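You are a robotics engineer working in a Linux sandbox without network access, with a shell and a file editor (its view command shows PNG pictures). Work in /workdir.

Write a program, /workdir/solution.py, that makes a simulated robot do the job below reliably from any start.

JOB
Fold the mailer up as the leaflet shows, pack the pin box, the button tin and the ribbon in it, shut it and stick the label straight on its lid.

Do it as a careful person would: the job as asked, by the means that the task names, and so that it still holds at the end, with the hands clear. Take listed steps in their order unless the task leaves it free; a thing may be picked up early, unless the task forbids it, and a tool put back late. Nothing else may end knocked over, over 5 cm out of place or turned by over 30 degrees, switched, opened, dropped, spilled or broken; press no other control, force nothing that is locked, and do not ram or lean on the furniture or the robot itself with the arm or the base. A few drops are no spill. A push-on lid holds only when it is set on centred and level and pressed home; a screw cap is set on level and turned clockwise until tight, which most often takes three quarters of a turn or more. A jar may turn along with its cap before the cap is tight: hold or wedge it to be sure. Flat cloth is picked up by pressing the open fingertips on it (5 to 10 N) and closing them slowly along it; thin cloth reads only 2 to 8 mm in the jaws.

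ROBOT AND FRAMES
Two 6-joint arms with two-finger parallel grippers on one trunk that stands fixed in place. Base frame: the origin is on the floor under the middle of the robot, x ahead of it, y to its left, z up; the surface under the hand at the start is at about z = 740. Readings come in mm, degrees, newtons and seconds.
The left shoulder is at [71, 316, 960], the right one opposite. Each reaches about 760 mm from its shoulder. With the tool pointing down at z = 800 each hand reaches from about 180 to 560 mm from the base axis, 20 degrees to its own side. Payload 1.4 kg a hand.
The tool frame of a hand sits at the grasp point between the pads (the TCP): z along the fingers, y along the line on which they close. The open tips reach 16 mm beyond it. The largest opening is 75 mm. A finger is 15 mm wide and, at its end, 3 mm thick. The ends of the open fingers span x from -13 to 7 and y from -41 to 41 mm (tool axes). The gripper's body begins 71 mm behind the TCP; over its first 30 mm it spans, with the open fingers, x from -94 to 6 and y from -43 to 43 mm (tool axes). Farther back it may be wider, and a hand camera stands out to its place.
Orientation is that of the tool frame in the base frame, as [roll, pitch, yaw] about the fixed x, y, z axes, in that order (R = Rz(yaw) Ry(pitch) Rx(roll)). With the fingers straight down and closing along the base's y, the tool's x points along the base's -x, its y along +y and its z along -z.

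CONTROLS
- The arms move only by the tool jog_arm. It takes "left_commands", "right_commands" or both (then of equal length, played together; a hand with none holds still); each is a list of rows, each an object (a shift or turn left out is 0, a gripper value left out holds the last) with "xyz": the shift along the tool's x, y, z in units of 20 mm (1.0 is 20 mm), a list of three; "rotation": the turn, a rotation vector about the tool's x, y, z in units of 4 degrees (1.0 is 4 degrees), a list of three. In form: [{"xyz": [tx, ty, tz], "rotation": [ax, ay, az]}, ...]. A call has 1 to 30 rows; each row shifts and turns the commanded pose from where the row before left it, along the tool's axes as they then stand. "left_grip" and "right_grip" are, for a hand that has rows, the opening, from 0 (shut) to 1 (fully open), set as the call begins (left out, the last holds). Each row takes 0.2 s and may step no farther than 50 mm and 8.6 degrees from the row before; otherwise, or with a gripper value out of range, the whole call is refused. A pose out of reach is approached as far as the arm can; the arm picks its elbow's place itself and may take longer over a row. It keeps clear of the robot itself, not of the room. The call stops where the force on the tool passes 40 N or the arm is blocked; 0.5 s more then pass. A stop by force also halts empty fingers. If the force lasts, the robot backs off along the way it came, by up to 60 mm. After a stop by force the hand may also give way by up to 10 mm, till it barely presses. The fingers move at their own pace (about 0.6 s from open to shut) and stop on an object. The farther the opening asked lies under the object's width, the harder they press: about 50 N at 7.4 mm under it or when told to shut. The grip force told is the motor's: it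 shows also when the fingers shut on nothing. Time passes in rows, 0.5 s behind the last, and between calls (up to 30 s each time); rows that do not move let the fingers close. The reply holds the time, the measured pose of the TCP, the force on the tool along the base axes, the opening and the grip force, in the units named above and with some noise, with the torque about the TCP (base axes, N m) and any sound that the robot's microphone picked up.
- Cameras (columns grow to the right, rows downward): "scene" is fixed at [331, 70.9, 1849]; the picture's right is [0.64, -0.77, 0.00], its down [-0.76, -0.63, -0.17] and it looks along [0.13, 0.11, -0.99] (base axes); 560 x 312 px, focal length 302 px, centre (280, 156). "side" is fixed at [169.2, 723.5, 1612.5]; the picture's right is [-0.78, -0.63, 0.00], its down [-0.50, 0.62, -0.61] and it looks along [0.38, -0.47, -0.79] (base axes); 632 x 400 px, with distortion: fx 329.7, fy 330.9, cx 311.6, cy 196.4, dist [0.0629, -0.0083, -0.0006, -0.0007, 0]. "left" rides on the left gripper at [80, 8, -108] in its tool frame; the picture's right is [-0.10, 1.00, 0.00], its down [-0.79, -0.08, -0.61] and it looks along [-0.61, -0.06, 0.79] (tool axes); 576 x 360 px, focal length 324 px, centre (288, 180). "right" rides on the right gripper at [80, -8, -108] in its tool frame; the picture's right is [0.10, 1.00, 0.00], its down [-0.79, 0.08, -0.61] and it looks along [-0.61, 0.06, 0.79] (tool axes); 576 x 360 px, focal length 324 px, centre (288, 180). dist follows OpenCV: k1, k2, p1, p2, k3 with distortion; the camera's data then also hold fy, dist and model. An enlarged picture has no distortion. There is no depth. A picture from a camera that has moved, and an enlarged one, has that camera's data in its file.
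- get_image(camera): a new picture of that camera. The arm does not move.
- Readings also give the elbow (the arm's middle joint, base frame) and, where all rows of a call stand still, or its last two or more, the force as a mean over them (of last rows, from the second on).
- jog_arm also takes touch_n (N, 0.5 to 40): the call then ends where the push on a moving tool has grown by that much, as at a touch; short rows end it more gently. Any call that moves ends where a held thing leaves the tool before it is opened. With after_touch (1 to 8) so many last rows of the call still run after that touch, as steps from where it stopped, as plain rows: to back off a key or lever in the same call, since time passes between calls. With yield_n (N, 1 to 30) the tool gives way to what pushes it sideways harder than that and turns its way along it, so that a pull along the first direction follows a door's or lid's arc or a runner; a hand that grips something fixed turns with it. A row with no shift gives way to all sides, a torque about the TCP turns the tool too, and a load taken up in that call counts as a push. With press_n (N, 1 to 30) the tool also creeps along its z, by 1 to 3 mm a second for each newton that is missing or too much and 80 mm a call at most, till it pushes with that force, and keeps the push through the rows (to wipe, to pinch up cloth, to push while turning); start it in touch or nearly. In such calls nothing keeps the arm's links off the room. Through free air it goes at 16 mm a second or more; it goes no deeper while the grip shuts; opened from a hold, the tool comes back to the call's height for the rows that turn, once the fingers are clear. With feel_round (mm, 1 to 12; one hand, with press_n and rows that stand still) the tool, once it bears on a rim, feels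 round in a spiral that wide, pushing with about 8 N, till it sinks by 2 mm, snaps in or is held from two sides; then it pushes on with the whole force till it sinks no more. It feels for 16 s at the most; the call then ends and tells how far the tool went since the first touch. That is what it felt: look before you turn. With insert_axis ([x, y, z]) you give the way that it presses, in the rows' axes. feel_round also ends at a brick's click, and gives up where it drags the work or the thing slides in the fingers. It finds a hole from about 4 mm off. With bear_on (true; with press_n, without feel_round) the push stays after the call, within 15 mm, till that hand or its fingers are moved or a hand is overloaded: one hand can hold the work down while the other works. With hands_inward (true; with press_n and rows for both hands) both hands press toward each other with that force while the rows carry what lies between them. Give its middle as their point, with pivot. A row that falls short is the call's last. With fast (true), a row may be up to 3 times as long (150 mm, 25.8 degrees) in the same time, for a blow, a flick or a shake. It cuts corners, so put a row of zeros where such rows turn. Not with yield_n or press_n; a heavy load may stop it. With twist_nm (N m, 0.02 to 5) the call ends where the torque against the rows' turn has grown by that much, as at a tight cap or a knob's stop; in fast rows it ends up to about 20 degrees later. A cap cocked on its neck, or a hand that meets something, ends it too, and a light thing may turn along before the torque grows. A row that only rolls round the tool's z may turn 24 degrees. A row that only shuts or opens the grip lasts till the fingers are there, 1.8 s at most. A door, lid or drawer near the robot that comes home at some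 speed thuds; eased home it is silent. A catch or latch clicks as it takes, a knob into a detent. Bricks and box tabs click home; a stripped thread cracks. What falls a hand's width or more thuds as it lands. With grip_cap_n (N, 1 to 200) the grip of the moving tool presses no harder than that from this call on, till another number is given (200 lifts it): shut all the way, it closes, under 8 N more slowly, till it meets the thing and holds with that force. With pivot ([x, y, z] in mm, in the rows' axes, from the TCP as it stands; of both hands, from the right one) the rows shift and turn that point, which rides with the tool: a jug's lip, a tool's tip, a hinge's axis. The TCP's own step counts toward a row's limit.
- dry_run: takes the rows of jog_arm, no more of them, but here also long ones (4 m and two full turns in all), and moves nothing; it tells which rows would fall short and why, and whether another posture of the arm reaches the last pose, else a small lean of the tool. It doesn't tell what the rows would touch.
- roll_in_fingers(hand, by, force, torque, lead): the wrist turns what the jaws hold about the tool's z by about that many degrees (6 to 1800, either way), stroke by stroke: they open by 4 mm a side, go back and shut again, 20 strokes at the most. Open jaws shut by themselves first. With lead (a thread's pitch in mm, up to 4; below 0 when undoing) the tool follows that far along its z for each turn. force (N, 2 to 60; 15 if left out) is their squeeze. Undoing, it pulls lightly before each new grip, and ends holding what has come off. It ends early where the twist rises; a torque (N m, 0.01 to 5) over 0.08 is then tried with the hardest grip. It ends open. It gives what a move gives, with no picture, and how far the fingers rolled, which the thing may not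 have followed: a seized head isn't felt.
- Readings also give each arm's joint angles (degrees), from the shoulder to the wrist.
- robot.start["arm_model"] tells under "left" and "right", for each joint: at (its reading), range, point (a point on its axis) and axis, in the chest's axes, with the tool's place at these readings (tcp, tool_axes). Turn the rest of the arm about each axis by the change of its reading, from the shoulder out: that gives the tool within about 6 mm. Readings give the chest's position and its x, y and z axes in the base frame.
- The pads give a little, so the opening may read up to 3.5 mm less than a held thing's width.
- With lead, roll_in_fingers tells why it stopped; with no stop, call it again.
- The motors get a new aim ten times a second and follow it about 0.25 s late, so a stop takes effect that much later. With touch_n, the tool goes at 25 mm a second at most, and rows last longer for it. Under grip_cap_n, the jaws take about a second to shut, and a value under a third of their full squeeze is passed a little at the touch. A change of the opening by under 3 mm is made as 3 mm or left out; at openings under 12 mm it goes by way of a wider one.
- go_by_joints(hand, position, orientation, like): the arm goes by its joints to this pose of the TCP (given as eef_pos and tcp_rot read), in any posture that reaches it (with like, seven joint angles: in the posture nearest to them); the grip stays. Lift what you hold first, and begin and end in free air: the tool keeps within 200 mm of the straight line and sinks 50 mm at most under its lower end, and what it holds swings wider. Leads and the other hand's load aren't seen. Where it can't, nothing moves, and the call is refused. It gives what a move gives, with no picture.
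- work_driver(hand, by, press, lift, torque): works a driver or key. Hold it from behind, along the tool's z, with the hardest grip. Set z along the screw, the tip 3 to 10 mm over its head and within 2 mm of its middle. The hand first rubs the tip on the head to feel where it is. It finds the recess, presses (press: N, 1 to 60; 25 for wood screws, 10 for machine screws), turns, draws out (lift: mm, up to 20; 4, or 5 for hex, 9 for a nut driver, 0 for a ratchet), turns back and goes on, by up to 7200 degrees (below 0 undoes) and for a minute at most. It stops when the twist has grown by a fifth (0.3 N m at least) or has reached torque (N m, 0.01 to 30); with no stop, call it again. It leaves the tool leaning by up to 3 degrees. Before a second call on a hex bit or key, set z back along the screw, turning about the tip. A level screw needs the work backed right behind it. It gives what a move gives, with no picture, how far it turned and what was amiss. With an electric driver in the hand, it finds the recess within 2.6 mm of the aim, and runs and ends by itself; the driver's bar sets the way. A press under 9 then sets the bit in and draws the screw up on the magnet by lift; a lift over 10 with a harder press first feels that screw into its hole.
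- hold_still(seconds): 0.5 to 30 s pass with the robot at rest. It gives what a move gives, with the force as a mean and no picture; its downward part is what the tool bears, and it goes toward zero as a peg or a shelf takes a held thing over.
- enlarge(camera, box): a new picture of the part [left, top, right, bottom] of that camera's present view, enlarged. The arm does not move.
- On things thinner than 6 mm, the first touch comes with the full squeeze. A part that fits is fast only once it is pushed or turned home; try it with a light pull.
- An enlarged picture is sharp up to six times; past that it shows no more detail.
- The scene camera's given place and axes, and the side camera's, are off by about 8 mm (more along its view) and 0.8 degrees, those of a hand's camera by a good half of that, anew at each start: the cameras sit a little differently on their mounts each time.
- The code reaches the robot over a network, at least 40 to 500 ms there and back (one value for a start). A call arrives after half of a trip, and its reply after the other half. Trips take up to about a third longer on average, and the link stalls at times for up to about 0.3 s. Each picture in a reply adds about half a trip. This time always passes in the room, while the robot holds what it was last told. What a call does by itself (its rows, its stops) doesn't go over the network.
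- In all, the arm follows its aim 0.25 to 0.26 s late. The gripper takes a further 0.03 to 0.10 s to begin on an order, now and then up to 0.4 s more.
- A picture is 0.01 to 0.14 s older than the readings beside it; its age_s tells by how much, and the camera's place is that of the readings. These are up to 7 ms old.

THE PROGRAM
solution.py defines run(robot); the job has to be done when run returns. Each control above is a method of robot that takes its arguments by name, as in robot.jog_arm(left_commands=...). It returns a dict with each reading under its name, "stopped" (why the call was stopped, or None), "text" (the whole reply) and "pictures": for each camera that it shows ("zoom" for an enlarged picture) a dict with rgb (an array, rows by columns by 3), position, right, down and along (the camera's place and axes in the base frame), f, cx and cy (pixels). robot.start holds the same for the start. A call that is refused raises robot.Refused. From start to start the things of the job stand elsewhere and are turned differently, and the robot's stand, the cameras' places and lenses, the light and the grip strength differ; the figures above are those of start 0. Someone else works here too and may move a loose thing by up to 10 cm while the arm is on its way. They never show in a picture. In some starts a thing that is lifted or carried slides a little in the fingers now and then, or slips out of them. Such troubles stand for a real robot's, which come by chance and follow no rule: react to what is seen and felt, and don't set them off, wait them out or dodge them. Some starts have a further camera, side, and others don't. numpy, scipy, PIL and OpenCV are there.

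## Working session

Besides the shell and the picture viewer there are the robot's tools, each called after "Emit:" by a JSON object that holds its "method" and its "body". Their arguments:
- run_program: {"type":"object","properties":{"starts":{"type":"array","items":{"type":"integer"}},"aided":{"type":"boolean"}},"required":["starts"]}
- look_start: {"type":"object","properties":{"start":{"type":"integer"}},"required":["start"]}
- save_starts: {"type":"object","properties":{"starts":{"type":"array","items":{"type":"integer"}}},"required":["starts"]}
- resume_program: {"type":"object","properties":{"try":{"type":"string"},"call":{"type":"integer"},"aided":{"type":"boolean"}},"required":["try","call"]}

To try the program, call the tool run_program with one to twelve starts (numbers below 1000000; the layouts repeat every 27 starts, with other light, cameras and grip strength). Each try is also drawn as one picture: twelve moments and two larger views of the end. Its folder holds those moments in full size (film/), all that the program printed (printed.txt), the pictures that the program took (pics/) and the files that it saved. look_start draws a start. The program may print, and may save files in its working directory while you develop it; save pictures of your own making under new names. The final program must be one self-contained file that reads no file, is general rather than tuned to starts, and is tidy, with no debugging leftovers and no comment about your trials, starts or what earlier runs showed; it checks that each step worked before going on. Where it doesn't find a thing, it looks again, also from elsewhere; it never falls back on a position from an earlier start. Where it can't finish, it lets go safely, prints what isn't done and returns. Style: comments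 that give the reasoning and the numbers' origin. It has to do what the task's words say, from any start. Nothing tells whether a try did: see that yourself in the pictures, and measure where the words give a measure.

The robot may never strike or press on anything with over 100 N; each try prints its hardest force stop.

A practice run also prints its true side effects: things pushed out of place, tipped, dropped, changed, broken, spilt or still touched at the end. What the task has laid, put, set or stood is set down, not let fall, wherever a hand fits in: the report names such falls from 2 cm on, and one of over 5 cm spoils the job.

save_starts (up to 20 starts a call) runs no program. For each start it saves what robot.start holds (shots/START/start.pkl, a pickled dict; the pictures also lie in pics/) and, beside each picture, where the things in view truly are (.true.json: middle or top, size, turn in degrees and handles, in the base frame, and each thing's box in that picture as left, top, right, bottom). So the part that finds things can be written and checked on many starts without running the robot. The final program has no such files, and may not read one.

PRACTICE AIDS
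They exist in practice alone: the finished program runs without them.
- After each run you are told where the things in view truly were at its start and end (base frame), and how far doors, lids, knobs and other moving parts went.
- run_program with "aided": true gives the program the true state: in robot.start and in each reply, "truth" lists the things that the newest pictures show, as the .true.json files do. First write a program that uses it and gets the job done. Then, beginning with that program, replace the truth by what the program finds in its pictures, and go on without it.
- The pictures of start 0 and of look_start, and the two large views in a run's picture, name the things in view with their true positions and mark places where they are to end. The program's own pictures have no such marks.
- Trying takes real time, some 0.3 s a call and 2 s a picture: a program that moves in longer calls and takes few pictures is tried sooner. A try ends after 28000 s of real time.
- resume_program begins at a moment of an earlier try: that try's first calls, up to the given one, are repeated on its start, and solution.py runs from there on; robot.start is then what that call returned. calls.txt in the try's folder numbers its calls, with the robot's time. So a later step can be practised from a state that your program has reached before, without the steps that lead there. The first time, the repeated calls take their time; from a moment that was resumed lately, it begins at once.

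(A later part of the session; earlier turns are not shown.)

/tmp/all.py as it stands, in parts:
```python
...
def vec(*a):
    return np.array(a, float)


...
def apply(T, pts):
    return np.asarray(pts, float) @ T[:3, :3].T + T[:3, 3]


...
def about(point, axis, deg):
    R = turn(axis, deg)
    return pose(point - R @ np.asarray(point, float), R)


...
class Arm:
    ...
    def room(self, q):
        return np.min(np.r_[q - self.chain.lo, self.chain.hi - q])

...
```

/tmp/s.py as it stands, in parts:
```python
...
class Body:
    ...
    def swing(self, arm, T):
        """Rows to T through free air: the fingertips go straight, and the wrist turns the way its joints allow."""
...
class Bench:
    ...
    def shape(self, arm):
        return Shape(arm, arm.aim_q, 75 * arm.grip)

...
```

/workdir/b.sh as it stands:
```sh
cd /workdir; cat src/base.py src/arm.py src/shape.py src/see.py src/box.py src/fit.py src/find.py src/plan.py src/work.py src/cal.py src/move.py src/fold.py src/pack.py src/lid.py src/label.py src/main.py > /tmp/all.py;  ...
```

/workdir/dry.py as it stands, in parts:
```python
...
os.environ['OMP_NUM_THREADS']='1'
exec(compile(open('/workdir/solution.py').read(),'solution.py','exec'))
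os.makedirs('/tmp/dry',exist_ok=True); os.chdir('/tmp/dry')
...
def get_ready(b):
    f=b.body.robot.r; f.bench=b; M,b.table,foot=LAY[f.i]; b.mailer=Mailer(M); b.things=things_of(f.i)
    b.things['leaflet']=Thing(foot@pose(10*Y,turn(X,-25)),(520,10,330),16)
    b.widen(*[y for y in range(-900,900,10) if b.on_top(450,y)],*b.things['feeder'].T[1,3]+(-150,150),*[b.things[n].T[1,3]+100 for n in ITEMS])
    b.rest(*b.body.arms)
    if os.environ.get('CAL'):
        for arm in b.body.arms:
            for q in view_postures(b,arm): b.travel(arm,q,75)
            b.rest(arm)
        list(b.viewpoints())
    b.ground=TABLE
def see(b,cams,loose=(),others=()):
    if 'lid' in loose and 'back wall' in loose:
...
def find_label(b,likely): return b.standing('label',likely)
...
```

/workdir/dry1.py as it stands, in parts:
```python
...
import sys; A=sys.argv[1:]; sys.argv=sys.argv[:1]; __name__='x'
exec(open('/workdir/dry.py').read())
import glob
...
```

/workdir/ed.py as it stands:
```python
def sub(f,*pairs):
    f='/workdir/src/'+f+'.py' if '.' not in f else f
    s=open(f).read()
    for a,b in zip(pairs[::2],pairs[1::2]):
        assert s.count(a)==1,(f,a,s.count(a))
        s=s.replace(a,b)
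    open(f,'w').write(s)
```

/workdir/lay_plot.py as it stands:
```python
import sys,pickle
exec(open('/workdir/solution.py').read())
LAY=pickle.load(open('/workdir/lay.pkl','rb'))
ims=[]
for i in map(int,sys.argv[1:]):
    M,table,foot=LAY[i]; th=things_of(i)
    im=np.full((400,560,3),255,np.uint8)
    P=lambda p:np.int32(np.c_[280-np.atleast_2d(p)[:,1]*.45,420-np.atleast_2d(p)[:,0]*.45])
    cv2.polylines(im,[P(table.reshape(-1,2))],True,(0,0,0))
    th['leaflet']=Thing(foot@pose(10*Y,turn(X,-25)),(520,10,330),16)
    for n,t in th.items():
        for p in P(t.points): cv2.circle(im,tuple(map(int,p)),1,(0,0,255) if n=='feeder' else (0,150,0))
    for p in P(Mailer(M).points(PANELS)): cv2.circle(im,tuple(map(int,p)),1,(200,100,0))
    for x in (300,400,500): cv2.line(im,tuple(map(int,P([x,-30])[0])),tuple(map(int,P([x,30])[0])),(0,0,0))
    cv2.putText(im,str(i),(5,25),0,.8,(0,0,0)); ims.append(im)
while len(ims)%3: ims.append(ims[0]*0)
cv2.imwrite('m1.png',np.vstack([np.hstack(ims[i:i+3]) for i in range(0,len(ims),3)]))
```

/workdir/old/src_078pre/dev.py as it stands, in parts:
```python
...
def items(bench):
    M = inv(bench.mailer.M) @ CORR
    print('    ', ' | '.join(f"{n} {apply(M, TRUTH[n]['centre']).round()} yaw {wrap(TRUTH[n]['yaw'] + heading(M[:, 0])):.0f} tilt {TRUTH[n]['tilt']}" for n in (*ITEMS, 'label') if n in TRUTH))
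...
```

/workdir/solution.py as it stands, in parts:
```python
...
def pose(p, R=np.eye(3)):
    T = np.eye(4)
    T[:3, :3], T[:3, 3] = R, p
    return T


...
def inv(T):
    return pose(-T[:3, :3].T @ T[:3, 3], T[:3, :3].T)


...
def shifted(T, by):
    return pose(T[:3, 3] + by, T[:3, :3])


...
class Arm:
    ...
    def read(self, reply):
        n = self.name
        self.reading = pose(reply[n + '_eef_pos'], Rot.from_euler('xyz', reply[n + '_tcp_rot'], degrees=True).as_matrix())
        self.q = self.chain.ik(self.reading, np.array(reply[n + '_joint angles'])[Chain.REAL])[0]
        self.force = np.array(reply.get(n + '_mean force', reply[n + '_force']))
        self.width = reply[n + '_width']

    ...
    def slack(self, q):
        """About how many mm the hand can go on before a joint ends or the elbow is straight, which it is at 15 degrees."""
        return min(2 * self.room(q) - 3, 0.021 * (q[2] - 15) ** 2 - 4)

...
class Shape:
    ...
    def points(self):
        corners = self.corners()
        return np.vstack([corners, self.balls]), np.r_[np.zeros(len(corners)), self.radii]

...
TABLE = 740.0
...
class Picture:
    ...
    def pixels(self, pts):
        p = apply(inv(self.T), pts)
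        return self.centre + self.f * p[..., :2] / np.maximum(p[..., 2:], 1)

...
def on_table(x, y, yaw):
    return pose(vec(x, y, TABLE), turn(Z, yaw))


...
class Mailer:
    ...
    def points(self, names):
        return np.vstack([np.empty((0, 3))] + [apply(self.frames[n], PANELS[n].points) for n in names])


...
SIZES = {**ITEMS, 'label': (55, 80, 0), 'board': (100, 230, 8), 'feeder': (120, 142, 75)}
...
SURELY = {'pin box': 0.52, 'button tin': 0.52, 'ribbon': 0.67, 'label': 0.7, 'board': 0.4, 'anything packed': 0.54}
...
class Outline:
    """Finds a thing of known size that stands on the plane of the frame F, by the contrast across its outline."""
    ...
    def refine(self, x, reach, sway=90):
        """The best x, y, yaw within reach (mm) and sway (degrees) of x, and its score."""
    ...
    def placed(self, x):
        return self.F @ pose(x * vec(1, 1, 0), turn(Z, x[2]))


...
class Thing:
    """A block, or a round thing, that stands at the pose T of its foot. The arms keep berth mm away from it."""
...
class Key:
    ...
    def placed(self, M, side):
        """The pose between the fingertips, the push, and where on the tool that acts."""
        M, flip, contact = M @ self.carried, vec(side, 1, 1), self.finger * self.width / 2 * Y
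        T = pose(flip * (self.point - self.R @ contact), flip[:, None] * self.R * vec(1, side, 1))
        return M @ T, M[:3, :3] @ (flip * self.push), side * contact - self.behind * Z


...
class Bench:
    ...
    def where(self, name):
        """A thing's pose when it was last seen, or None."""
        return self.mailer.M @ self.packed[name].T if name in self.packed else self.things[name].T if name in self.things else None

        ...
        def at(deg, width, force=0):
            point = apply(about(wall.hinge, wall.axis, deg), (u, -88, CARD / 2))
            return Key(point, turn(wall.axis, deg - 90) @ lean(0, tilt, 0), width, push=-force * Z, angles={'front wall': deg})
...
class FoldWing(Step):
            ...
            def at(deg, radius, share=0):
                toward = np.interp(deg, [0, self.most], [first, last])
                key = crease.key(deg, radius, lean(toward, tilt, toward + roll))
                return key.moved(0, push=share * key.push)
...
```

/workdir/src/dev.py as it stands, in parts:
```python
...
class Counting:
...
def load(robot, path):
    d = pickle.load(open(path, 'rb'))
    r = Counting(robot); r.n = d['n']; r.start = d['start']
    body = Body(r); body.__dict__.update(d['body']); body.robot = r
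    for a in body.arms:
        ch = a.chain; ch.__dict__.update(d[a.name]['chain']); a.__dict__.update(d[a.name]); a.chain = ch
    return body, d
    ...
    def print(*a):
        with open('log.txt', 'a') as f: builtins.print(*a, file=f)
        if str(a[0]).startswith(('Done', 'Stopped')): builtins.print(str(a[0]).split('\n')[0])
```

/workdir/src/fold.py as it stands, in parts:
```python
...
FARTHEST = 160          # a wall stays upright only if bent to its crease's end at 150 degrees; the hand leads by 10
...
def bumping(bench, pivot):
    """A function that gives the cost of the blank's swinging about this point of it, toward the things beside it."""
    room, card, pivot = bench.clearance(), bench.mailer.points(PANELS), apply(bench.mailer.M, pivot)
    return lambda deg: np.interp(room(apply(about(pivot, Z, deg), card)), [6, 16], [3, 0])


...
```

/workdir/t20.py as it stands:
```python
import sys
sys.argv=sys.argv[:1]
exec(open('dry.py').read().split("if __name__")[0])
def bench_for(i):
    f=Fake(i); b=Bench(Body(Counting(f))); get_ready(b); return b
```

```bash
cd /workdir && cat > e5.py <<'E'
from ed import sub
sub('fold',"""    cost += (FARTHEST - top) / 4 + max(0, abs(swing) - 8) / 4 + sum(map(bumping(bench, arm.side * 95 * X + 49 * out * Y), arm.side * out * vec(7, 14, -swing / 2, -swing)))
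""","""    cost += np.interp(top, [40, 110, FARTHEST], [22, 12.5, 0]) + max(0, abs(swing) - 8) / 4
    cost += bumping(bench, vec(95 * arm.side, 49 * out, 0), arm.side * out * vec(7, 14, -swing / 2, -swing))
""",'''def bumping(bench, pivot):
    """A function that gives the cost of the blank's swinging about this point of it, toward the things beside it."""
''','''def bumping(bench, pivot, swings):
    """The cost of the blank's nearing the things beside it, as it swings by these angles about a point of its own."""
''',"return lambda deg: np.interp(room(apply(about(pivot, Z, deg), card)), [6, 16], [3, 0])","return sum(np.interp(room(apply(about(pivot, Z, deg), card)), [6, 16], [3, 0]) for deg in swings)")
E
PYTHONPATH=. python3 e5.py && sh b.sh && time python3 dry.py 19 24 20 5 2>&1 | tail; grep -h TROUBLE /tmp/dry/{19,24,20,5}.txt | cut -c1-200 | sort | uniq -c
```

```text
19: 94s calls 465 sim 1061s moves 5 tries 24 troubles 0 staged 0 
24: 105s calls 64 sim 164s moves 4 tries 7 troubles 4 staged 0 Stopped: could not lift the right inner wall (the hands have no room for it).
5: 134s calls 491 sim 1083s moves 7 tries 25 troubles 0 staged 0 
20: 182s calls 621 sim 1382s moves 15 tries 28 troubles 0 staged 1 
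      4   TROUBLE the hands have no room for it @make_room>strokes_of 
real	4m36.903s
user	8m33.177s
sys	0m0.072s
```

```bash
cd /workdir && cut -c1-170 /tmp/dry/24.txt | head -24; python3 lay_plot.py 24 20
```

```text
== fold up the back wall #0 call 3 real 0 cpu 0
  * 43.2 right -1 {deg: 60, tilt: 8} reach:-1
  <> [296.  12.] -64  lbe=20
== fold up the back wall #1 call 13 real 8 cpu 8
  here 34.5 free 21.8 best 20.1 after 1
  * move [305.  50.] -90 x1.0 left 1 {u: -124, toward: 180, tilt: 0} aimtrunk:8
  * move [305.  50.] -90 x1.0 right 1 {u: 124, toward: -40, tilt: 30} trunk:9 things:6 aimtrunk:1 arm:6
  <> [304.  44.] -86  lbe=20
  * 21.5 left -1 (24, 1, array([[ 6, 83, 46], [32, 32, 25]]), 5) table:4 things:4 card:4
  <> [308.  57.] -82  B=46 lbe=25
== fold up the back wall #2 call 38 real 36 cpu 36
  here 13.8 free 3.5 best 1.5 after 1
  * move [365.  50.] -105 x1.0 left 1 {u: -124, toward: 180, tilt: 0} 
  * move [365.  50.] -105 x1.0 right 1 {u: 124, toward: 0, tilt: 15} 
  <> [356.  51.] -102  B=46 lbe=25
  * 1.6 left -1 (48, -1, array([[ 46, 160,94], [ 25, -52, -10]]), 1) reach:7 things:6 aim:9
  <> [357.  54.] -105  B=90 lbe=-10
== lift the right inner wall #0 call 64 real 63 cpu 63
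  here inf free 6.3 best inf after 23
  TROUBLE the hands have no room for it @make_room>strokes_of 
  <> [357.  54.] -105  B=90 lbe=-10
== lift the right inner wall #1 call 64 real 74 cpu 73
  here inf free 6.3 best inf after 23
  TROUBLE the hands have no room for it @make_room>strokes_of 
```

View /workdir/m1.png

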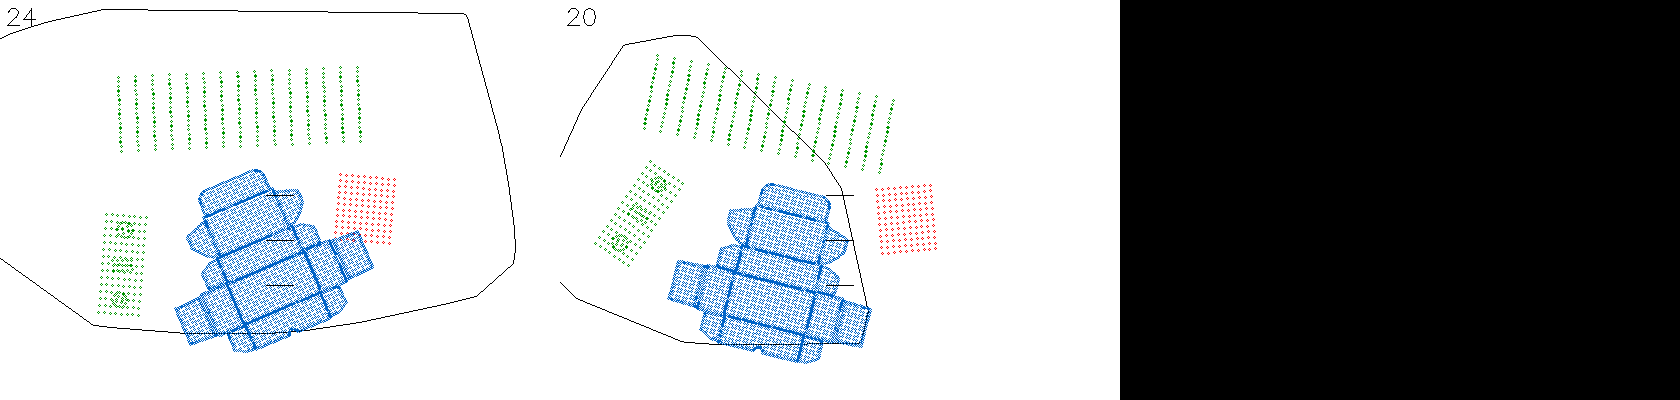

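```bash
cd /workdir && ls shots/24/pics; python3 - <<'E'
import json,glob,cv2,numpy as np
for i in (24,):
    d=json.load(open(glob.glob(f'shots/{i}/pics/*scene.true.json')[0]))
    for t in d['things']:
        if not t['name'].startswith('mailer '): print({k:v for k,v in t.items() if k in('name','centre','size','yaw','top','box')})
ims=[cv2.imread(f) for f in sorted(glob.glob('shots/24/pics/*.png')) if 'scene' in f or 'right' in f or 'side' in f]
cv2.imwrite('m1.png',np.hstack([cv2.resize(i,(int(i.shape[1]*400/i.shape[0]),400)) for i in ims]))
E
grep -n "label right\|label left" runs/088_start297/log.txt
```

```text
000_left.json
000_left.png
000_left.true.json
000_right.json
000_right.png
000_right.true.json
000_scene.json
000_scene.png
000_scene.true.json
000_side.json
000_side.png
000_side.true.json
{'name': 'mailer', 'centre': [293.0, 13.0, 741.0], 'size': [186.0, 98.0, 3.0], 'yaw': -67.0, 'box': [254, 187, 316, 220]}
{'name': 'pin box', 'centre': [344.0, 350.0, 756.0], 'size': [56.0, 36.0, 16.0], 'yaw': -89.0, 'box': [183, 138, 205, 155]}
{'name': 'button tin', 'centre': [267.0, 356.0, 756.0], 'size': [45.0, 45.0, 16.0], 'yaw': -107.0, 'box': [173, 159, 188, 174]}
{'name': 'ribbon', 'centre': [422.0, 344.0, 756.0], 'size': [48.0, 48.0, 16.0], 'yaw': -75.0, 'box': [199, 119, 213, 134]}
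{'name': 'label', 'centre': [438.0, -186.0, 815.0], 'size': [55.0, 80.0, 0.0], 'yaw': -95.0, 'box': [353, 164, 381, 196]}
{'name': 'parts board', 'centre': [344.0, 350.0, 744.0], 'size': [100.0, 230.0, 8.0], 'yaw': -95.0, 'box': [161, 113, 226, 186]}
220:  (966) label right 0.89 at [ 545. -223.  815.] by [ 1.7 -4.3  1.4] err [-3.4 -2.9] 0.2
```

View /workdir/m1.png

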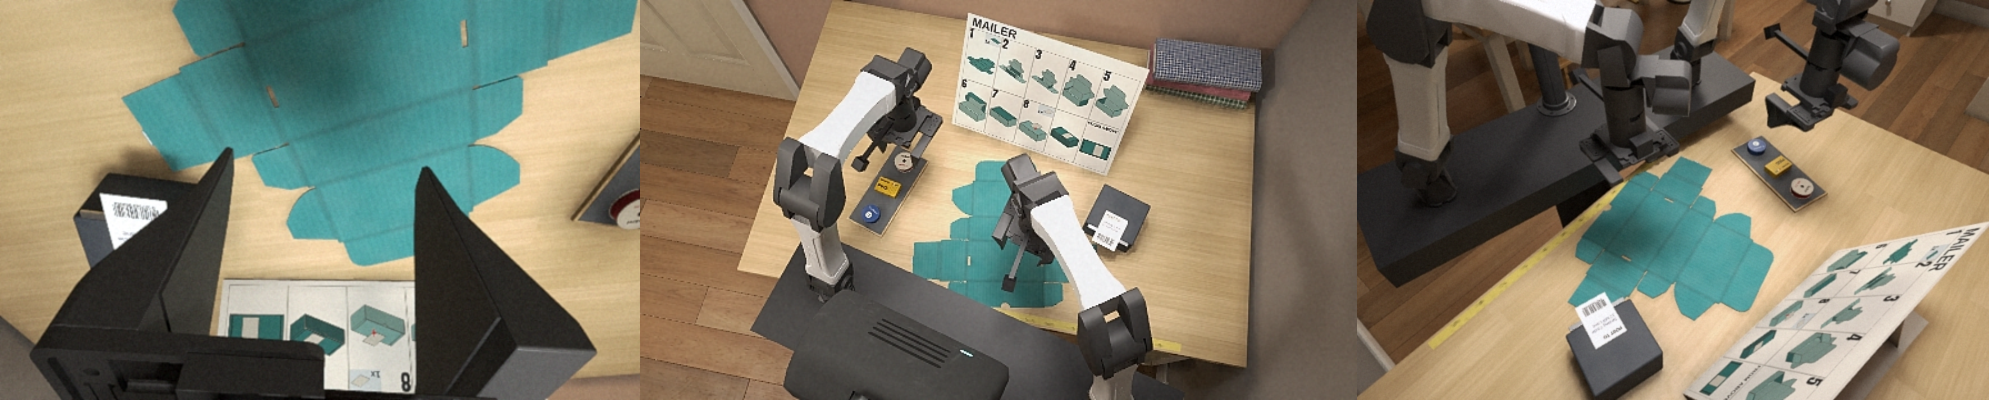

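```bash
cd /workdir && cat > t22.py <<'E'
exec(open('solution.py').read())
import json,glob
out=[]
for i in (24,0,2,8):
    st=pickle.load(open(f'shots/{i}/start.pkl','rb'))
    t=[t for t in json.load(open(glob.glob(f'shots/{i}/pics/*scene.true.json')[0]))['things'] if t['name']=='label'][0]
    for cam in ('scene','side'):
        if cam not in st['pictures']: continue
        pic=Picture(st['pictures'][cam]); F=shifted(on_table(*t['centre'][:2],t['yaw']),75*Z)
        o=Outline('label',pic,F); x,s=o.refine(np.zeros(3),40,8); F=o.placed(x)
        if s<0.6: continue
        u,v=np.meshgrid(np.arange(-100,100,.5),np.arange(130,-90,-.5))
        px=np.float32(pic.pixels(apply(F,np.dstack([u,v,0*u])))-.5)
        im=cv2.remap(np.uint8(255*(st['pictures'][cam]['rgb'][...,::-1]/255)**.6),px[...,0],px[...,1],cv2.INTER_CUBIC)
        for a in range(-100,101,20):
            for b in range(-80,131,20): cv2.circle(im,(2*(a+100),2*(130-b)),2 if a==0 or b==0 else 1,(0,0,255),-1)
        out.append(im); print(i,cam,apply(inv(F),pic.T[:3,3]))
cv2.imwrite('m1.png',np.hstack(out[:4]))
E
python3 t22.py
```

```text
24 scene [ -48.5 -453.4 1195.5]
24 side [ 60.  306.5 679.9]
0 scene [-340.6  -88.5 1034. ]
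0 side [-1042.7    24.3   797.5]
2 scene [-335.1 -624.3  952.8]
2 side [-879.4 -333.2  791.3]
8 scene [-597.5  -23.6  922.1]
8 side [-915.4 -538.4  586.9]
```

View /workdir/m1.png

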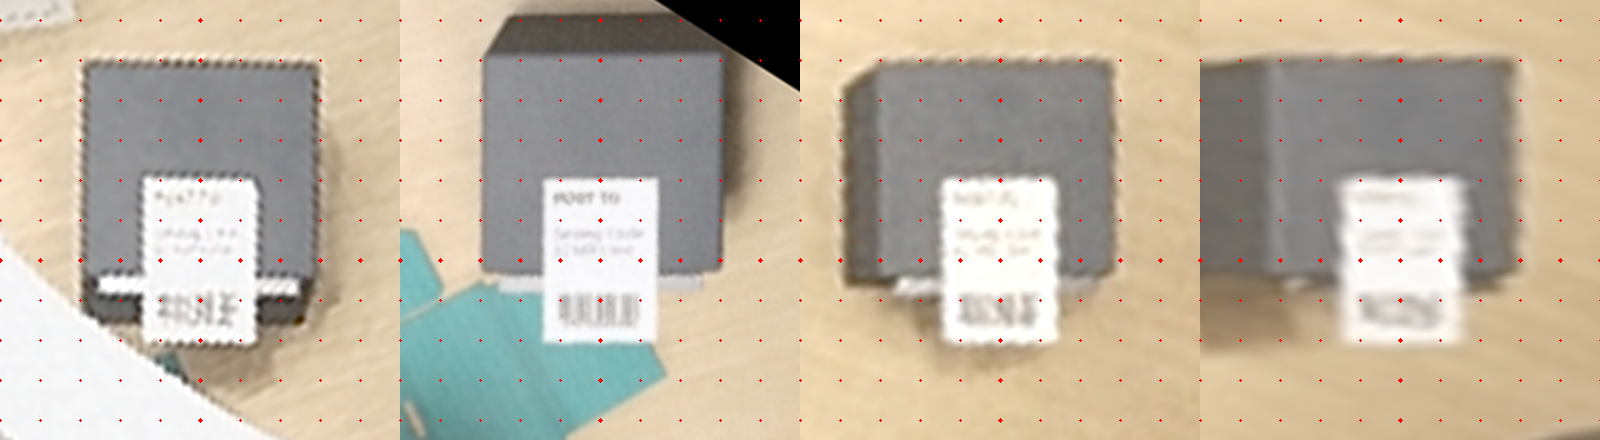

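```bash
cd /workdir && cat > e6.py <<'E'
from ed import sub
sub('find',"'feeder': (120, 142, 75)","'feeder': (120, 110, 75)")
sub('cal',"""    bench.things['feeder'] = Thing(T @ pose(vec(0, 31, -SIZES['feeder'][2])), SIZES['feeder'])
""","""    bench.things.update(label=Thing(T, SIZES['label']), feeder=Thing(T @ pose(vec(0, 47, -SIZES['feeder'][2])), SIZES['feeder']))
""","for name, thing in bench.things.items() if name != 'leaflet']","for thing in bench.things.values()]")
sub('label',"find_label(bench, bench.things['feeder'].T @ pose(-31 * Y))","find_label(bench, bench.where('label'))","make, ['feeder'], side=1","make, ['label', 'feeder'], side=1")
sub('dev',"out['feeder'] = Thing(at('label') @ pose(31 * Y), SIZES['feeder'])","out['feeder'] = Thing(at('label') @ pose(47 * Y), SIZES['feeder']); out['label'] = Thing(at('label', 75), SIZES['label'])")
E
PYTHONPATH=. python3 e6.py && python3 - <<'E'
s=open('/workdir/dry.py').read()
s=s.replace("    b.ground=TABLE\n","    b.ground=TABLE; b.table=cv2.convexHull(np.float32(np.vstack([b.table[:,0]]+[t.points[t.points[:,2]<TABLE+15,:2] for t in b.things.values()])))\n")
s=s.replace("exec(compile(open('/workdir/solution.py').read(),'solution.py','exec'))","exec(compile(open(os.environ.get('SOL','/workdir/solution.py')).read(),os.environ.get('SOL','/workdir/solution.py'),'exec'))")
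open('/workdir/dry.py','w').write(s)
E
sh b.sh && time python3 dry.py 24 18 26 25 2>&1 | tail; grep -h TROUBLE /tmp/dry/{24,18,26,25}.txt | cut -c1-200 | sort | uniq -c
```

```text
18: 143s calls 531 sim 1241s moves 9 tries 26 troubles 0 staged 0 
24: 148s calls 495 sim 1189s moves 7 tries 25 troubles 0 staged 0 
25: 113s calls 499 sim 1119s moves 9 tries 26 troubles 1 staged 1 
26: 291s calls 583 sim 1320s moves 17 tries 24 troubles 0 staged 0 
      1   TROUBLE the hands have no room for it @make_room>strokes_of return strokes_of(here)
real	7m14.342s
user	11m31.870s
sys	0m0.153s
```

```bash
cd /workdir
cp solution.py /tmp/sol_dry.py; (SOL=/tmp/sol_dry.py SEED=1 nohup nice -n 19 python3 dry.py > /tmp/dry_all.txt 2>&1 &) ; cat exp.py
```

```text
STOP = None
```

Emit:
{"method": "run_program", "body": {"starts": [298,299,304,306,307,321,317,316,315,323,302,322], "aided": true}}

```text
start 298: the program ran to its end; ended at 2718 s after 1625 calls; force stops 1, the hardest at 125 N; side effects: parcel board was pushed out of place; picture: runs/090_start298/film.png
truly, at the start (base frame, mm): mailer middle [318.0, -39.0, 741.0], turned -77.0 degrees; pin box middle [526.0, 271.0, 756.0], turned 11.0 degrees; mailer inside top [322.0, -38.0, 743.0], turned -77.0 degrees; button tin middle [533.0, 193.0, 756.0], turned -7.0 degrees; ribbon middle [519.0, 348.0, 756.0], turned 25.0 degrees; label middle [453.0, -290.0, 815.0], turned -70.0 degrees; mailer right outer wall middle [347.0, -159.0, 741.0], turned to -0.0 degrees (shut 90.0, open 0.0); mailer right front ear middle [268.0, -165.0, 741.0], turned to -0.0 degrees (shut 90.0, open 0.0); mailer right wall top middle [355.0, -192.0, 741.0], turned to -0.0 degrees (shut 90.0, open 0.0); mailer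 front wall middle [241.0, -57.0, 741.0], turned to 0.0 degrees (shut 90.0, open 0.0); mailer right back ear middle [420.0, -129.0, 741.0], turned to 0.0 degrees (shut 90.0, open 0.0); mailer right inner wall middle [362.0, -224.0, 741.0], turned to -0.0 degrees (shut 90.0, open 0.0); mailer back wall middle [396.0, -20.0, 741.0], turned to -0.0 degrees (shut 90.0, open 0.0); mailer right lid wing middle [495.0, -104.0, 741.0], turned to 0.0 degrees (shut 90.0, open 0.0); mailer lid middle [472.0, -2.0, 741.0], turned to -0.0 degrees (shut 90.0, open 0.0); label feeder middle [493.0, -275.0, 777.0], turned -70.0 degrees
truly, at the end (base frame, mm): mailer middle [445.0, 52.0, 741.0], turned -90.0 degrees; pin box middle [440.0, 7.0, 751.0], turned -4.0 degrees; mailer inside top [449.0, 52.0, 743.0], turned -90.0 degrees; button tin middle [428.0, 105.0, 751.0], turned 82.0 degrees; ribbon middle [460.0, 56.0, 751.0], turned 110.0 degrees; label middle [453.0, -290.0, 815.0], turned -70.0 degrees; label feeder middle [493.0, -275.0, 777.0], turned -70.0 degrees; mailer left wall top middle [444.0, 142.0, 803.0], turned to 79.0 degrees (shut 90.0, open 0.0); mailer left front ear middle [416.0, 142.0, 771.0], turned to 89.4 degrees (shut 90.0, open 0.0); mailer left outer wall middle [444.0, 145.0, 772.0], turned to 89.6 degrees (shut 90.0, open 0.0); mailer left inner wall middle [444.0, 138.0, 774.0], turned to 100.2 degrees (shut 90.0, open 0.0); mailer left lid wing middle [445.0, 134.0, 778.0], turned to 89.8 degrees (shut 90.0, open 0.0); mailer right wall top middle [445.0, -38.0, 803.0], turned to 78.8 degrees (shut 90.0, open 0.0); mailer left back ear middle [471.0, 142.0, 770.0], turned to 89.4 degrees (shut 90.0, open 0.0); parts board middle [597.0, 292.0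, 744.0], turned 18.0 degrees; mailer right front ear middle [417.0, -38.0, 771.0], turned to 89.4 degrees (shut 90.0, open 0.0)
truly, parts that move: mailer right outer wall turns from 90 (shut) to 0 (open) degrees: -0 at the start, -0.1 to 90.5 on the way, 89.6 at the end; mailer right front ear turns from 90 (shut) to 0 (open) degrees: -0 at the start, -30.1 to 150.5 on the way, 89.4 at the end; mailer right wall top turns from 90 (shut) to 0 (open) degrees: -0 at the start, -0 to 79.7 on the way, 78.8 at the end; mailer front wall turns from 90 (shut) to 0 (open) degrees: 0 at the start, 0 to 129.9 on the way, 89.2 at the end; mailer right back ear turns from 90 (shut) to 0 (open) degrees: 0 at the start, -44.8 to 142.9 on the way, 89.4 at the end; mailer right inner wall turns from 90 (shut) to 0 (open) degrees: -0 at the start, -0.3 to 130.2 on the way, 100.4 at the end; mailer back wall turns from 90 (shut) to 0 (open) degrees: -0 at the start, -0 to 150.5 on the way, 91.3 at the end; mailer right lid wing turns from 90 (shut) to 0 (open) degrees: 0 at the start, 0 to 157.6 on the way, 93.8 at the end
Stopped: could not lay the label on the lid (the hands have no room for it).

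start 299: the program ran to its end; ended at 1990 s after 1116 calls; force stops 0; side effects: none; picture: runs/090_start299/film.png
truly, at the start (base frame, mm): mailer middle [342.0, -5.0, 741.0], turned -86.0 degrees; pin box middle [394.0, 351.0, 756.0], turned 142.0 degrees; mailer inside top [346.0, -5.0, 743.0], turned -86.0 degrees; button tin middle [448.0, 407.0, 756.0], turned 124.0 degrees; ribbon middle [339.0, 294.0, 756.0], turned 156.0 degrees; label middle [576.0, -270.0, 815.0], turned -113.0 degrees; mailer front wall middle [263.0, -11.0, 741.0], turned to 0.0 degrees (shut 90.0, open 0.0); parts board middle [394.0, 351.0, 744.0], turned 136.0 degrees; mailer left inner wall middle [328.0, 185.0, 741.0], turned to -0.0 degrees (shut 90.0, open 0.0); mailer right front ear middle [273.0, -122.0, 741.0], turned to -0.0 degrees (shut 90.0, open 0.0); mailer left front ear middle [256.0, 100.0, 741.0], turned to -0.0 degrees (shut 90.0, open 0.0); mailer left wall top middle [330.0, 153.0, 741.0], turned to -0.0 degrees (shut 90.0, open 0.0); mailer right outer wall middle [351.0, -129.0, 741.0], turned to -0.0 degrees (shut 90.0, open 0.0); mailer back wall middle [422.0, 1.0, 741.0], turned to -0.0 degrees (shut 90.0, open 0.0); mailer left outer wall middle [333.0, 119.0, 741.0], turned to -0.0 degrees (shut 90.0, open 0.0); mailer right wall top middle [354.0, -162.0, 741.0], turned to -0.0 degrees (shut 90.0, open 0.0)
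truly, at the end (base frame, mm): mailer middle [441.0, 20.0, 741.0], turned -84.0 degrees; pin box middle [436.0, -37.0, 751.0], turned -179.0 degrees; mailer inside top [445.0, 20.0, 743.0], turned -84.0 degrees; ribbon middle [451.0, 15.0, 751.0], turned -111.0 degrees; label middle [576.0, -270.0, 815.0], turned -113.0 degrees; parts board middle [394.0, 351.0, 744.0], turned 136.0 degrees; mailer left wall top middle [432.0, 110.0, 803.0], turned to 77.0 degrees (shut 90.0, open 0.0); mailer right wall top middle [450.0, -70.0, 802.0], turned to 93.5 degrees (shut 90.0, open 0.0); mailer left front ear middle [405.0, 107.0, 771.0], turned to 89.4 degrees (shut 90.0, open 0.0); mailer left lid wing middle [432.0, 101.0, 789.0], turned to 91.6 degrees (shut 90.0, open 0.0); mailer right front ear middle [422.0, -72.0, 771.0], turned to 89.4 degrees (shut 90.0, open 0.0); mailer left outer wall middle [432.0, 113.0, 772.0], turned to 89.7 degrees (shut 90.0, open 0.0); label feeder middle [616.0, -287.0, 777.0], turned -113.0 degrees; mailer left inner wall middle [433.0, 106.0, 774.0], turned to 102.2 degrees (shut 90.0, open 0.0); mailer right lid wing middle [448.0, -60.0, 789.0], turned to 93.4 degrees (shut 90.0, open 0.0); mailer right outer wall middle [450.0, -73.0, 772.0], turned to 89.6 degrees (shut 90.0, open 0.0)
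truly, parts that move: mailer front wall turns from 90 (shut) to 0 (open) degrees: 0 at the start, 0 to 132.2 on the way, 89.5 at the end; mailer left inner wall turns from 90 (shut) to 0 (open) degrees: -0 at the start, -0 to 137.7 on the way, 102.2 at the end; mailer right front ear turns from 90 (shut) to 0 (open) degrees: -0 at the start, -19.7 to 146.3 on the way, 89.4 at the end; mailer left front ear turns from 90 (shut) to 0 (open) degrees: -0 at the start, -0 to 148.4 on the way, 89.4 at the end; mailer left wall top turns from 90 (shut) to 0 (open) degrees: -0 at the start, -0 to 82.6 on the way, 77 at the end; mailer right outer wall turns from 90 (shut) to 0 (open) degrees: -0 at the start, -0.1 to 90.5 on the way, 89.6 at the end; mailer back wall turns from 90 (shut) to 0 (open) degrees: -0 at the start, -0 to 149.1 on the way, 89.8 at the end; mailer left outer wall turns from 90 (shut) to 0 (open) degrees: -0 at the start, -0.2 to 90.5 on the way, 89.7 at the end
Stopped: could not shut the lid (it did not stay).

start 304: the program ran to its end; ended at 1421 s after 740 calls; force stops 0; side effects: none; picture: runs/090_start304/film.png
truly, at the start (base frame, mm): mailer middle [436.0, 233.0, 741.0], turned -160.0 degrees; pin box middle [369.0, 557.0, 756.0], turned 24.0 degrees; mailer inside top [437.0, 230.0, 743.0], turned -160.0 degrees; button tin middle [392.0, 482.0, 756.0], turned 6.0 degrees; ribbon middle [345.0, 631.0, 756.0], turned 38.0 degrees; label middle [568.0, -115.0, 815.0], turned -82.0 degrees; mailer right back ear middle [358.0, 122.0, 741.0], turned to 0.0 degrees (shut 90.0, open 0.0); mailer right lid wing middle [391.0, 50.0, 741.0], turned to 0.0 degrees (shut 90.0, open 0.0); mailer right inner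 wall middle [256.0, 169.0, 741.0], turned to -0.0 degrees (shut 90.0, open 0.0); mailer right wall top middle [287.0, 180.0, 741.0], turned to -0.0 degrees (shut 90.0, open 0.0); mailer right outer wall middle [319.0, 191.0, 741.0], turned to -0.0 degrees (shut 90.0, open 0.0); parts board middle [369.0, 557.0, 744.0], turned 18.0 degrees; mailer lid middle [489.0, 85.0, 741.0], turned to -0.0 degrees (shut 90.0, open 0.0); mailer back wall middle [463.0, 158.0, 741.0], turned to -0.0 degrees (shut 90.0, open 0.0); mailer right front ear middle [305.0, 269.0, 741.0], turned to -0.0 degrees (shut 90.0, open 0.0); mailer tuck flap middle [514.0, 15.0, 741.0], turned to -0.0 degrees (shut 90.0, open 0.0)
truly, at the end (base frame, mm): mailer middle [447.0, 0.0, 741.0], turned -87.0 degrees; pin box middle [369.0, 557.0, 756.0], turned 24.0 degrees; mailer inside top [451.0, 1.0, 743.0], turned -87.0 degrees; button tin middle [392.0, 482.0, 756.0], turned 6.0 degrees; ribbon middle [345.0, 631.0, 756.0], turned 38.0 degrees; label middle [568.0, -115.0, 815.0], turned -82.0 degrees; mailer right inner wall middle [458.0, -188.0, 752.0], turned to 20.3 degrees (shut 90.0, open 0.0); mailer right lid wing middle [515.0, -100.0, 849.0], turned to -0.5 degrees (shut 90.0, open 0.0); mailer right wall top middle [456.0, -157.0, 742.0], turned to 0.2 degrees (shut 90.0, open 0.0); mailer right front ear middle [417.0, -95.0, 775.0], turned to 81.1 degrees (shut 90.0, open 0.0); mailer right outer wall middle [454.0, -123.0, 742.0], turned to 0.2 degrees (shut 90.0, open 0.0); mailer right back ear middle [484.0, -89.0, 773.0], turned to 87.3 degrees (shut 90.0, open 0.0); mailer tuck flap middle [518.0, 4.0, 923.0], turned to 0.1 degrees (shut 90.0, open 0.0); mailer lid middle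 [510.0, 4.0, 849.0], turned to 0.2 degrees (shut 90.0, open 0.0); mailer front wall middle [391.0, -3.0, 771.0], turned to 75.6 degrees (shut 90.0, open 0.0); label feeder middle [610.0, -109.0, 777.0], turned -82.0 degrees
truly, parts that move: mailer right back ear turns from 90 (shut) to 0 (open) degrees: 0 at the start, -15.8 to 147.8 on the way, 87.3 at the end; mailer right lid wing turns from 90 (shut) to 0 (open) degrees: 0 at the start, -0.5 to 0.1 on the way, -0.5 at the end; mailer right inner wall turns from 90 (shut) to 0 (open) degrees: -0 at the start, -0.1 to 50.1 on the way, 20.3 at the end; mailer right wall top turns from 90 (shut) to 0 (open) degrees: -0 at the start, -0.1 to 4 on the way, 0.2 at the end; mailer right outer wall turns from 90 (shut) to 0 (open) degrees: -0 at the start, -1.5 to 3 on the way, 0.2 at the end; mailer lid turns from 90 (shut) to 0 (open) degrees: -0 at the start, -0.9 to 2.7 on the way, 0.2 at the end; mailer back wall turns from 90 (shut) to 0 (open) degrees: -0 at the start, -0 to 151 on the way, 82.9 at the end; mailer right front ear turns from 90 (shut) to 0 (open) degrees: -0 at the start, -13.8 to 145.5 on the way, 81.1 at the end
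Stopped: an arm was stopped on its way.

start 306: the program ran to its end; ended at 2182 s after 1220 calls; force stops 1, the hardest at 40 N; side effects: none; picture: runs/090_start306/film.png
truly, at the start (base frame, mm): mailer middle [290.0, 108.0, 741.0], turned -122.0 degrees; pin box middle [339.0, 439.0, 756.0], turned -70.0 degrees; mailer inside top [293.0, 106.0, 743.0], turned -122.0 degrees; button tin middle [263.0, 421.0, 756.0], turned -88.0 degrees; ribbon middle [414.0, 458.0, 756.0], turned -56.0 degrees; label middle [457.0, -216.0, 815.0], turned -89.0 degrees; mailer right outer wall middle [224.0, 3.0, 741.0], turned to -0.0 degrees (shut 90.0, open 0.0); mailer right back ear middle [297.0, -28.0, 741.0], turned to 0.0 degrees (shut 90.0, open 0.0); mailer back wall middle [357.0, 66.0, 741.0], turned to -0.0 degrees (shut 90.0, open 0.0); mailer right front ear middle [165.0, 55.0, 741.0], turned to -0.0 degrees (shut 90.0, open 0.0); mailer left front ear middle [283.0, 244.0, 741.0], turned to -0.0 degrees (shut 90.0, open 0.0); mailer front wall middle [223.0, 150.0, 741.0], turned to 0.0 degrees (shut 90.0, open 0.0); mailer right lid wing middle [367.0, -64.0, 741.0], turned to 0.0 degrees (shut 90.0, open 0.0); mailer lid middle [423.0, 24.0, 741.0], turned to -0.0 degrees (shut 90.0, open 0.0); mailer left wall top middle [374.0, 242.0, 741.0], turned to -0.0 degrees (shut 90.0, open 0.0); mailer left outer wall middle [356.0, 213.0, 741.0], turned to -0.0 degrees (shut 90.0, open 0.0)
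truly, at the end (base frame, mm): mailer middle [423.0, 141.0, 741.0], turned -88.0 degrees; pin box middle [418.0, 85.0, 751.0], turned -2.0 degrees; mailer inside top [427.0, 141.0, 743.0], turned -88.0 degrees; button tin middle [409.0, 199.0, 751.0], turned -152.0 degrees; ribbon middle [431.0, 141.0, 751.0], turned -1.0 degrees; label middle [428.0, 139.0, 802.0], turned -87.0 degrees; parts board middle [340.0, 440.0, 744.0], turned -76.0 degrees; mailer left wall top middle [420.0, 231.0, 803.0], turned to 76.3 degrees (shut 90.0, open 0.0); label feeder middle [500.0, -215.0, 777.0], turned -89.0 degrees; mailer left front ear middle [392.0, 230.0, 771.0], turned to 89.4 degrees (shut 90.0, open 0.0); mailer left outer wall middle [420.0, 235.0, 772.0], turned to 89.7 degrees (shut 90.0, open 0.0); mailer left inner wall middle [420.0, 228.0, 774.0], turned to 102.8 degrees (shut 90.0, open 0.0); mailer left lid wing middle [422.0, 224.0, 778.0], turned to 89.0 degrees (shut 90.0, open 0.0); mailer left back ear middle [447.0, 232.0, 770.0], turned to 89.4 degrees (shut 90.0, open 0.0); mailer lid middle [423.0, 141.0, 800.0], turned to 91.5 degrees (shut 90.0, open 0.0); mailer front wall middle [374.0, 139.0, 772.0], turned to 89.2 degrees (shut 90.0, open 0.0)
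truly, parts that move: mailer right outer wall turns from 90 (shut) to 0 (open) degrees: -0 at the start, -0.1 to 90.4 on the way, 89.6 at the end; mailer right back ear turns from 90 (shut) to 0 (open) degrees: 0 at the start, -47.1 to 146.2 on the way, 89.4 at the end; mailer back wall turns from 90 (shut) to 0 (open) degrees: -0 at the start, -0 to 152.4 on the way, 91.3 at the end; mailer right front ear turns from 90 (shut) to 0 (open) degrees: -0 at the start, -0 to 143.1 on the way, 89.4 at the end; mailer left front ear turns from 90 (shut) to 0 (open) degrees: -0 at the start, -11.9 to 147.3 on the way, 89.4 at the end; mailer front wall turns from 90 (shut) to 0 (open) degrees: 0 at the start, 0 to 124.6 on the way, 89.2 at the end; mailer right lid wing turns from 90 (shut) to 0 (open) degrees: 0 at the start, -1.5 to 156.1 on the way, 92.5 at the end; mailer lid turns from 90 (shut) to 0 (open) degrees: -0 at the start, -20.9 to 91.5 on the way, 91.5 at the end
Done: the mailer is folded, packed, shut and labelled.

start 307: the program ran to its end; ended at 2711 s after 1355 calls; force stops 0; side effects: none; picture: runs/090_start307/film.png
truly, at the start (base frame, mm): mailer middle [348.0, -54.0, 741.0], turned -107.0 degrees; pin box middle [601.0, 220.0, 756.0], turned -94.0 degrees; mailer inside top [352.0, -55.0, 743.0], turned -107.0 degrees; button tin middle [524.0, 233.0, 756.0], turned -112.0 degrees; ribbon middle [678.0, 207.0, 756.0], turned -80.0 degrees; label middle [434.0, -371.0, 815.0], turned -114.0 degrees; mailer right outer wall middle [312.0, -172.0, 741.0], turned to -0.0 degrees (shut 90.0, open 0.0); mailer right front ear middle [241.0, -137.0, 741.0], turned to -0.0 degrees (shut 90.0, open 0.0); mailer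 right wall top middle [302.0, -205.0, 741.0], turned to -0.0 degrees (shut 90.0, open 0.0); mailer right back ear middle [390.0, -183.0, 741.0], turned to 0.0 degrees (shut 90.0, open 0.0); mailer front wall middle [273.0, -30.0, 741.0], turned to 0.0 degrees (shut 90.0, open 0.0); mailer right inner wall middle [293.0, -236.0, 741.0], turned to -0.0 degrees (shut 90.0, open 0.0); mailer back wall middle [424.0, -77.0, 741.0], turned to -0.0 degrees (shut 90.0, open 0.0); mailer right lid wing middle [468.0, -199.0, 741.0], turned to 0.0 degrees (shut 90.0, open 0.0); mailer lid middle [499.0, -100.0, 741.0], turned to -0.0 degrees (shut 90.0, open 0.0); mailer left front ear middle [306.0, 76.0, 741.0], turned to -0.0 degrees (shut 90.0, open 0.0)
truly, at the end (base frame, mm): mailer middle [435.0, 53.0, 741.0], turned -89.0 degrees; pin box middle [435.0, 3.0, 751.0], turned 177.0 degrees; mailer inside top [439.0, 53.0, 743.0], turned -89.0 degrees; button tin middle [422.0, 102.0, 751.0], turned -35.0 degrees; ribbon middle [454.0, 56.0, 751.0], turned -25.0 degrees; label middle [438.0, 53.0, 802.0], turned -90.0 degrees; label feeder middle [473.0, -389.0, 777.0], turned -114.0 degrees; mailer left wall top middle [434.0, 143.0, 803.0], turned to 81.4 degrees (shut 90.0, open 0.0); mailer left front ear middle [406.0, 142.0, 771.0], turned to 89.4 degrees (shut 90.0, open 0.0); mailer left outer wall middle [434.0, 146.0, 772.0], turned to 89.6 degrees (shut 90.0, open 0.0); mailer left inner wall middle [434.0, 139.0, 774.0], turned to 97.9 degrees (shut 90.0, open 0.0); mailer left lid wing middle [436.0, 133.0, 778.0], turned to 92.9 degrees (shut 90.0, open 0.0); mailer left back ear middle [461.0, 143.0, 770.0], turned to 89.4 degrees (shut 90.0, open 0.0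); mailer lid middle [435.0, 53.0, 800.0], turned to 91.5 degrees (shut 90.0, open 0.0); mailer front wall middle [385.0, 52.0, 772.0], turned to 89.2 degrees (shut 90.0, open 0.0); mailer right wall top middle [436.0, -38.0, 803.0], turned to 79.6 degrees (shut 90.0, open 0.0)
truly, parts that move: mailer right outer wall turns from 90 (shut) to 0 (open) degrees: -0 at the start, -0.1 to 90.5 on the way, 89.6 at the end; mailer right front ear turns from 90 (shut) to 0 (open) degrees: -0 at the start, -1.4 to 143.8 on the way, 89.4 at the end; mailer right wall top turns from 90 (shut) to 0 (open) degrees: -0 at the start, -0 to 80.2 on the way, 79.6 at the end; mailer right back ear turns from 90 (shut) to 0 (open) degrees: 0 at the start, -39.8 to 149.9 on the way, 89.4 at the end; mailer front wall turns from 90 (shut) to 0 (open) degrees: 0 at the start, 0 to 136.2 on the way, 89.2 at the end; mailer right inner wall turns from 90 (shut) to 0 (open) degrees: -0 at the start, -0 to 135.3 on the way, 99.6 at the end; mailer back wall turns from 90 (shut) to 0 (open) degrees: -0 at the start, -0 to 151.5 on the way, 91.3 at the end; mailer right lid wing turns from 90 (shut) to 0 (open) degrees: 0 at the start, -27.6 to 156.7 on the way, 92.9 at the end
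Done: the mailer is folded, packed, shut and labelled.

start 321: the program ran to its end; ended at 1372 s after 618 calls; force stops 1, the hardest at 53 N; side effects: none; picture: runs/090_start321/film.png
truly, at the start (base frame, mm): mailer middle [293.0, 13.0, 741.0], turned -67.0 degrees; pin box middle [344.0, 350.0, 756.0], turned -89.0 degrees; mailer inside top [297.0, 14.0, 743.0], turned -67.0 degrees; button tin middle [267.0, 356.0, 756.0], turned -107.0 degrees; ribbon middle [422.0, 344.0, 756.0], turned -75.0 degrees; label middle [438.0, -186.0, 815.0], turned -95.0 degrees; mailer front wall middle [221.0, -18.0, 741.0], turned to 0.0 degrees (shut 90.0, open 0.0); mailer right front ear middle [265.0, -120.0, 741.0], turned to -0.0 degrees (shut 90.0, open 0.0); mailer right outer wall middle [342.0, -102.0, 741.0], turned to -0.0 degrees (shut 90.0, open 0.0); parts board middle [344.0, 350.0, 744.0], turned -95.0 degrees; mailer back wall middle [367.0, 44.0, 741.0], turned to -0.0 degrees (shut 90.0, open 0.0); mailer right wall top middle [355.0, -133.0, 741.0], turned to -0.0 degrees (shut 90.0, open 0.0); mailer right back ear middle [409.0, -59.0, 741.0], turned to 0.0 degrees (shut 90.0, open 0.0); mailer left front ear middle [178.0, 85.0, 741.0], turned to -0.0 degrees (shut 90.0, open 0.0); mailer left outer wall middle [245.0, 127.0, 741.0], turned to -0.0 degrees (shut 90.0, open 0.0); mailer right inner wall middle [368.0, -163.0, 741.0], turned to -0.0 degrees (shut 90.0, open 0.0)
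truly, at the end (base frame, mm): mailer middle [420.0, 75.0, 741.0], turned -105.0 degrees; pin box middle [344.0, 350.0, 756.0], turned -89.0 degrees; mailer inside top [424.0, 74.0, 743.0], turned -105.0 degrees; button tin middle [267.0, 356.0, 756.0], turned -107.0 degrees; ribbon middle [422.0, 344.0, 756.0], turned -75.0 degrees; label middle [438.0, -186.0, 815.0], turned -95.0 degrees; parts board middle [344.0, 350.0, 744.0], turned -95.0 degrees; mailer left front ear middle [397.0, 197.0, 770.0], turned to -0.3 degrees (shut 90.0, open 0.0); mailer left inner wall middle [470.0, 256.0, 754.0], turned to 23.5 degrees (shut 90.0, open 0.0); label feeder middle [481.0, -189.0, 777.0], turned -95.0 degrees; mailer left lid wing middle [504.0, 160.0, 849.0], turned to 2.2 degrees (shut 90.0, open 0.0); mailer left wall top middle [462.0, 227.0, 742.0], turned to 0.4 degrees (shut 90.0, open 0.0); mailer right inner wall middle [370.0, -107.0, 753.0], turned to 22.0 degrees (shut 90.0, open 0.0); mailer left outer wall middle [453.0, 194.0, 742.0], turned to 0.4 degrees (shut 90.0, open 0.0); mailer right lid wing middle [449.0, -41.0, 849.0], turned to 0.0 degrees (shut 90.0, open 0.0); mailer left back ear middle [502.0, 168.0, 770.0], turned to -6.9 degrees (shut 90.0, open 0.0)
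truly, parts that move: mailer front wall turns from 90 (shut) to 0 (open) degrees: 0 at the start, 0 to 134.3 on the way, 78.9 at the end; mailer right front ear turns from 90 (shut) to 0 (open) degrees: -0 at the start, -0 to 141.5 on the way, 83.5 at the end; mailer right outer wall turns from 90 (shut) to 0 (open) degrees: -0 at the start, -0.1 to 0.5 on the way, 0.2 at the end; mailer back wall turns from 90 (shut) to 0 (open) degrees: -0 at the start, -0 to 148.2 on the way, 85.2 at the end; mailer right wall top turns from 90 (shut) to 0 (open) degrees: -0 at the start, -0 to 0.8 on the way, 0.2 at the end; mailer right back ear turns from 90 (shut) to 0 (open) degrees: 0 at the start, -15.5 to 0 on the way, -15.4 at the end; mailer left front ear turns from 90 (shut) to 0 (open) degrees: -0 at the start, -37.9 to 66.3 on the way, -0.3 at the end; mailer left outer wall turns from 90 (shut) to 0 (open) degrees: -0 at the start, -0.1 to 3 on the way, 0.4 at the end
Stopped: could not fold in the right back ear (the hands have no room for it).

start 317: the program ran to its end; ended at 2762 s after 1448 calls; force stops 0; side effects: none; picture: runs/090_start317/film.png
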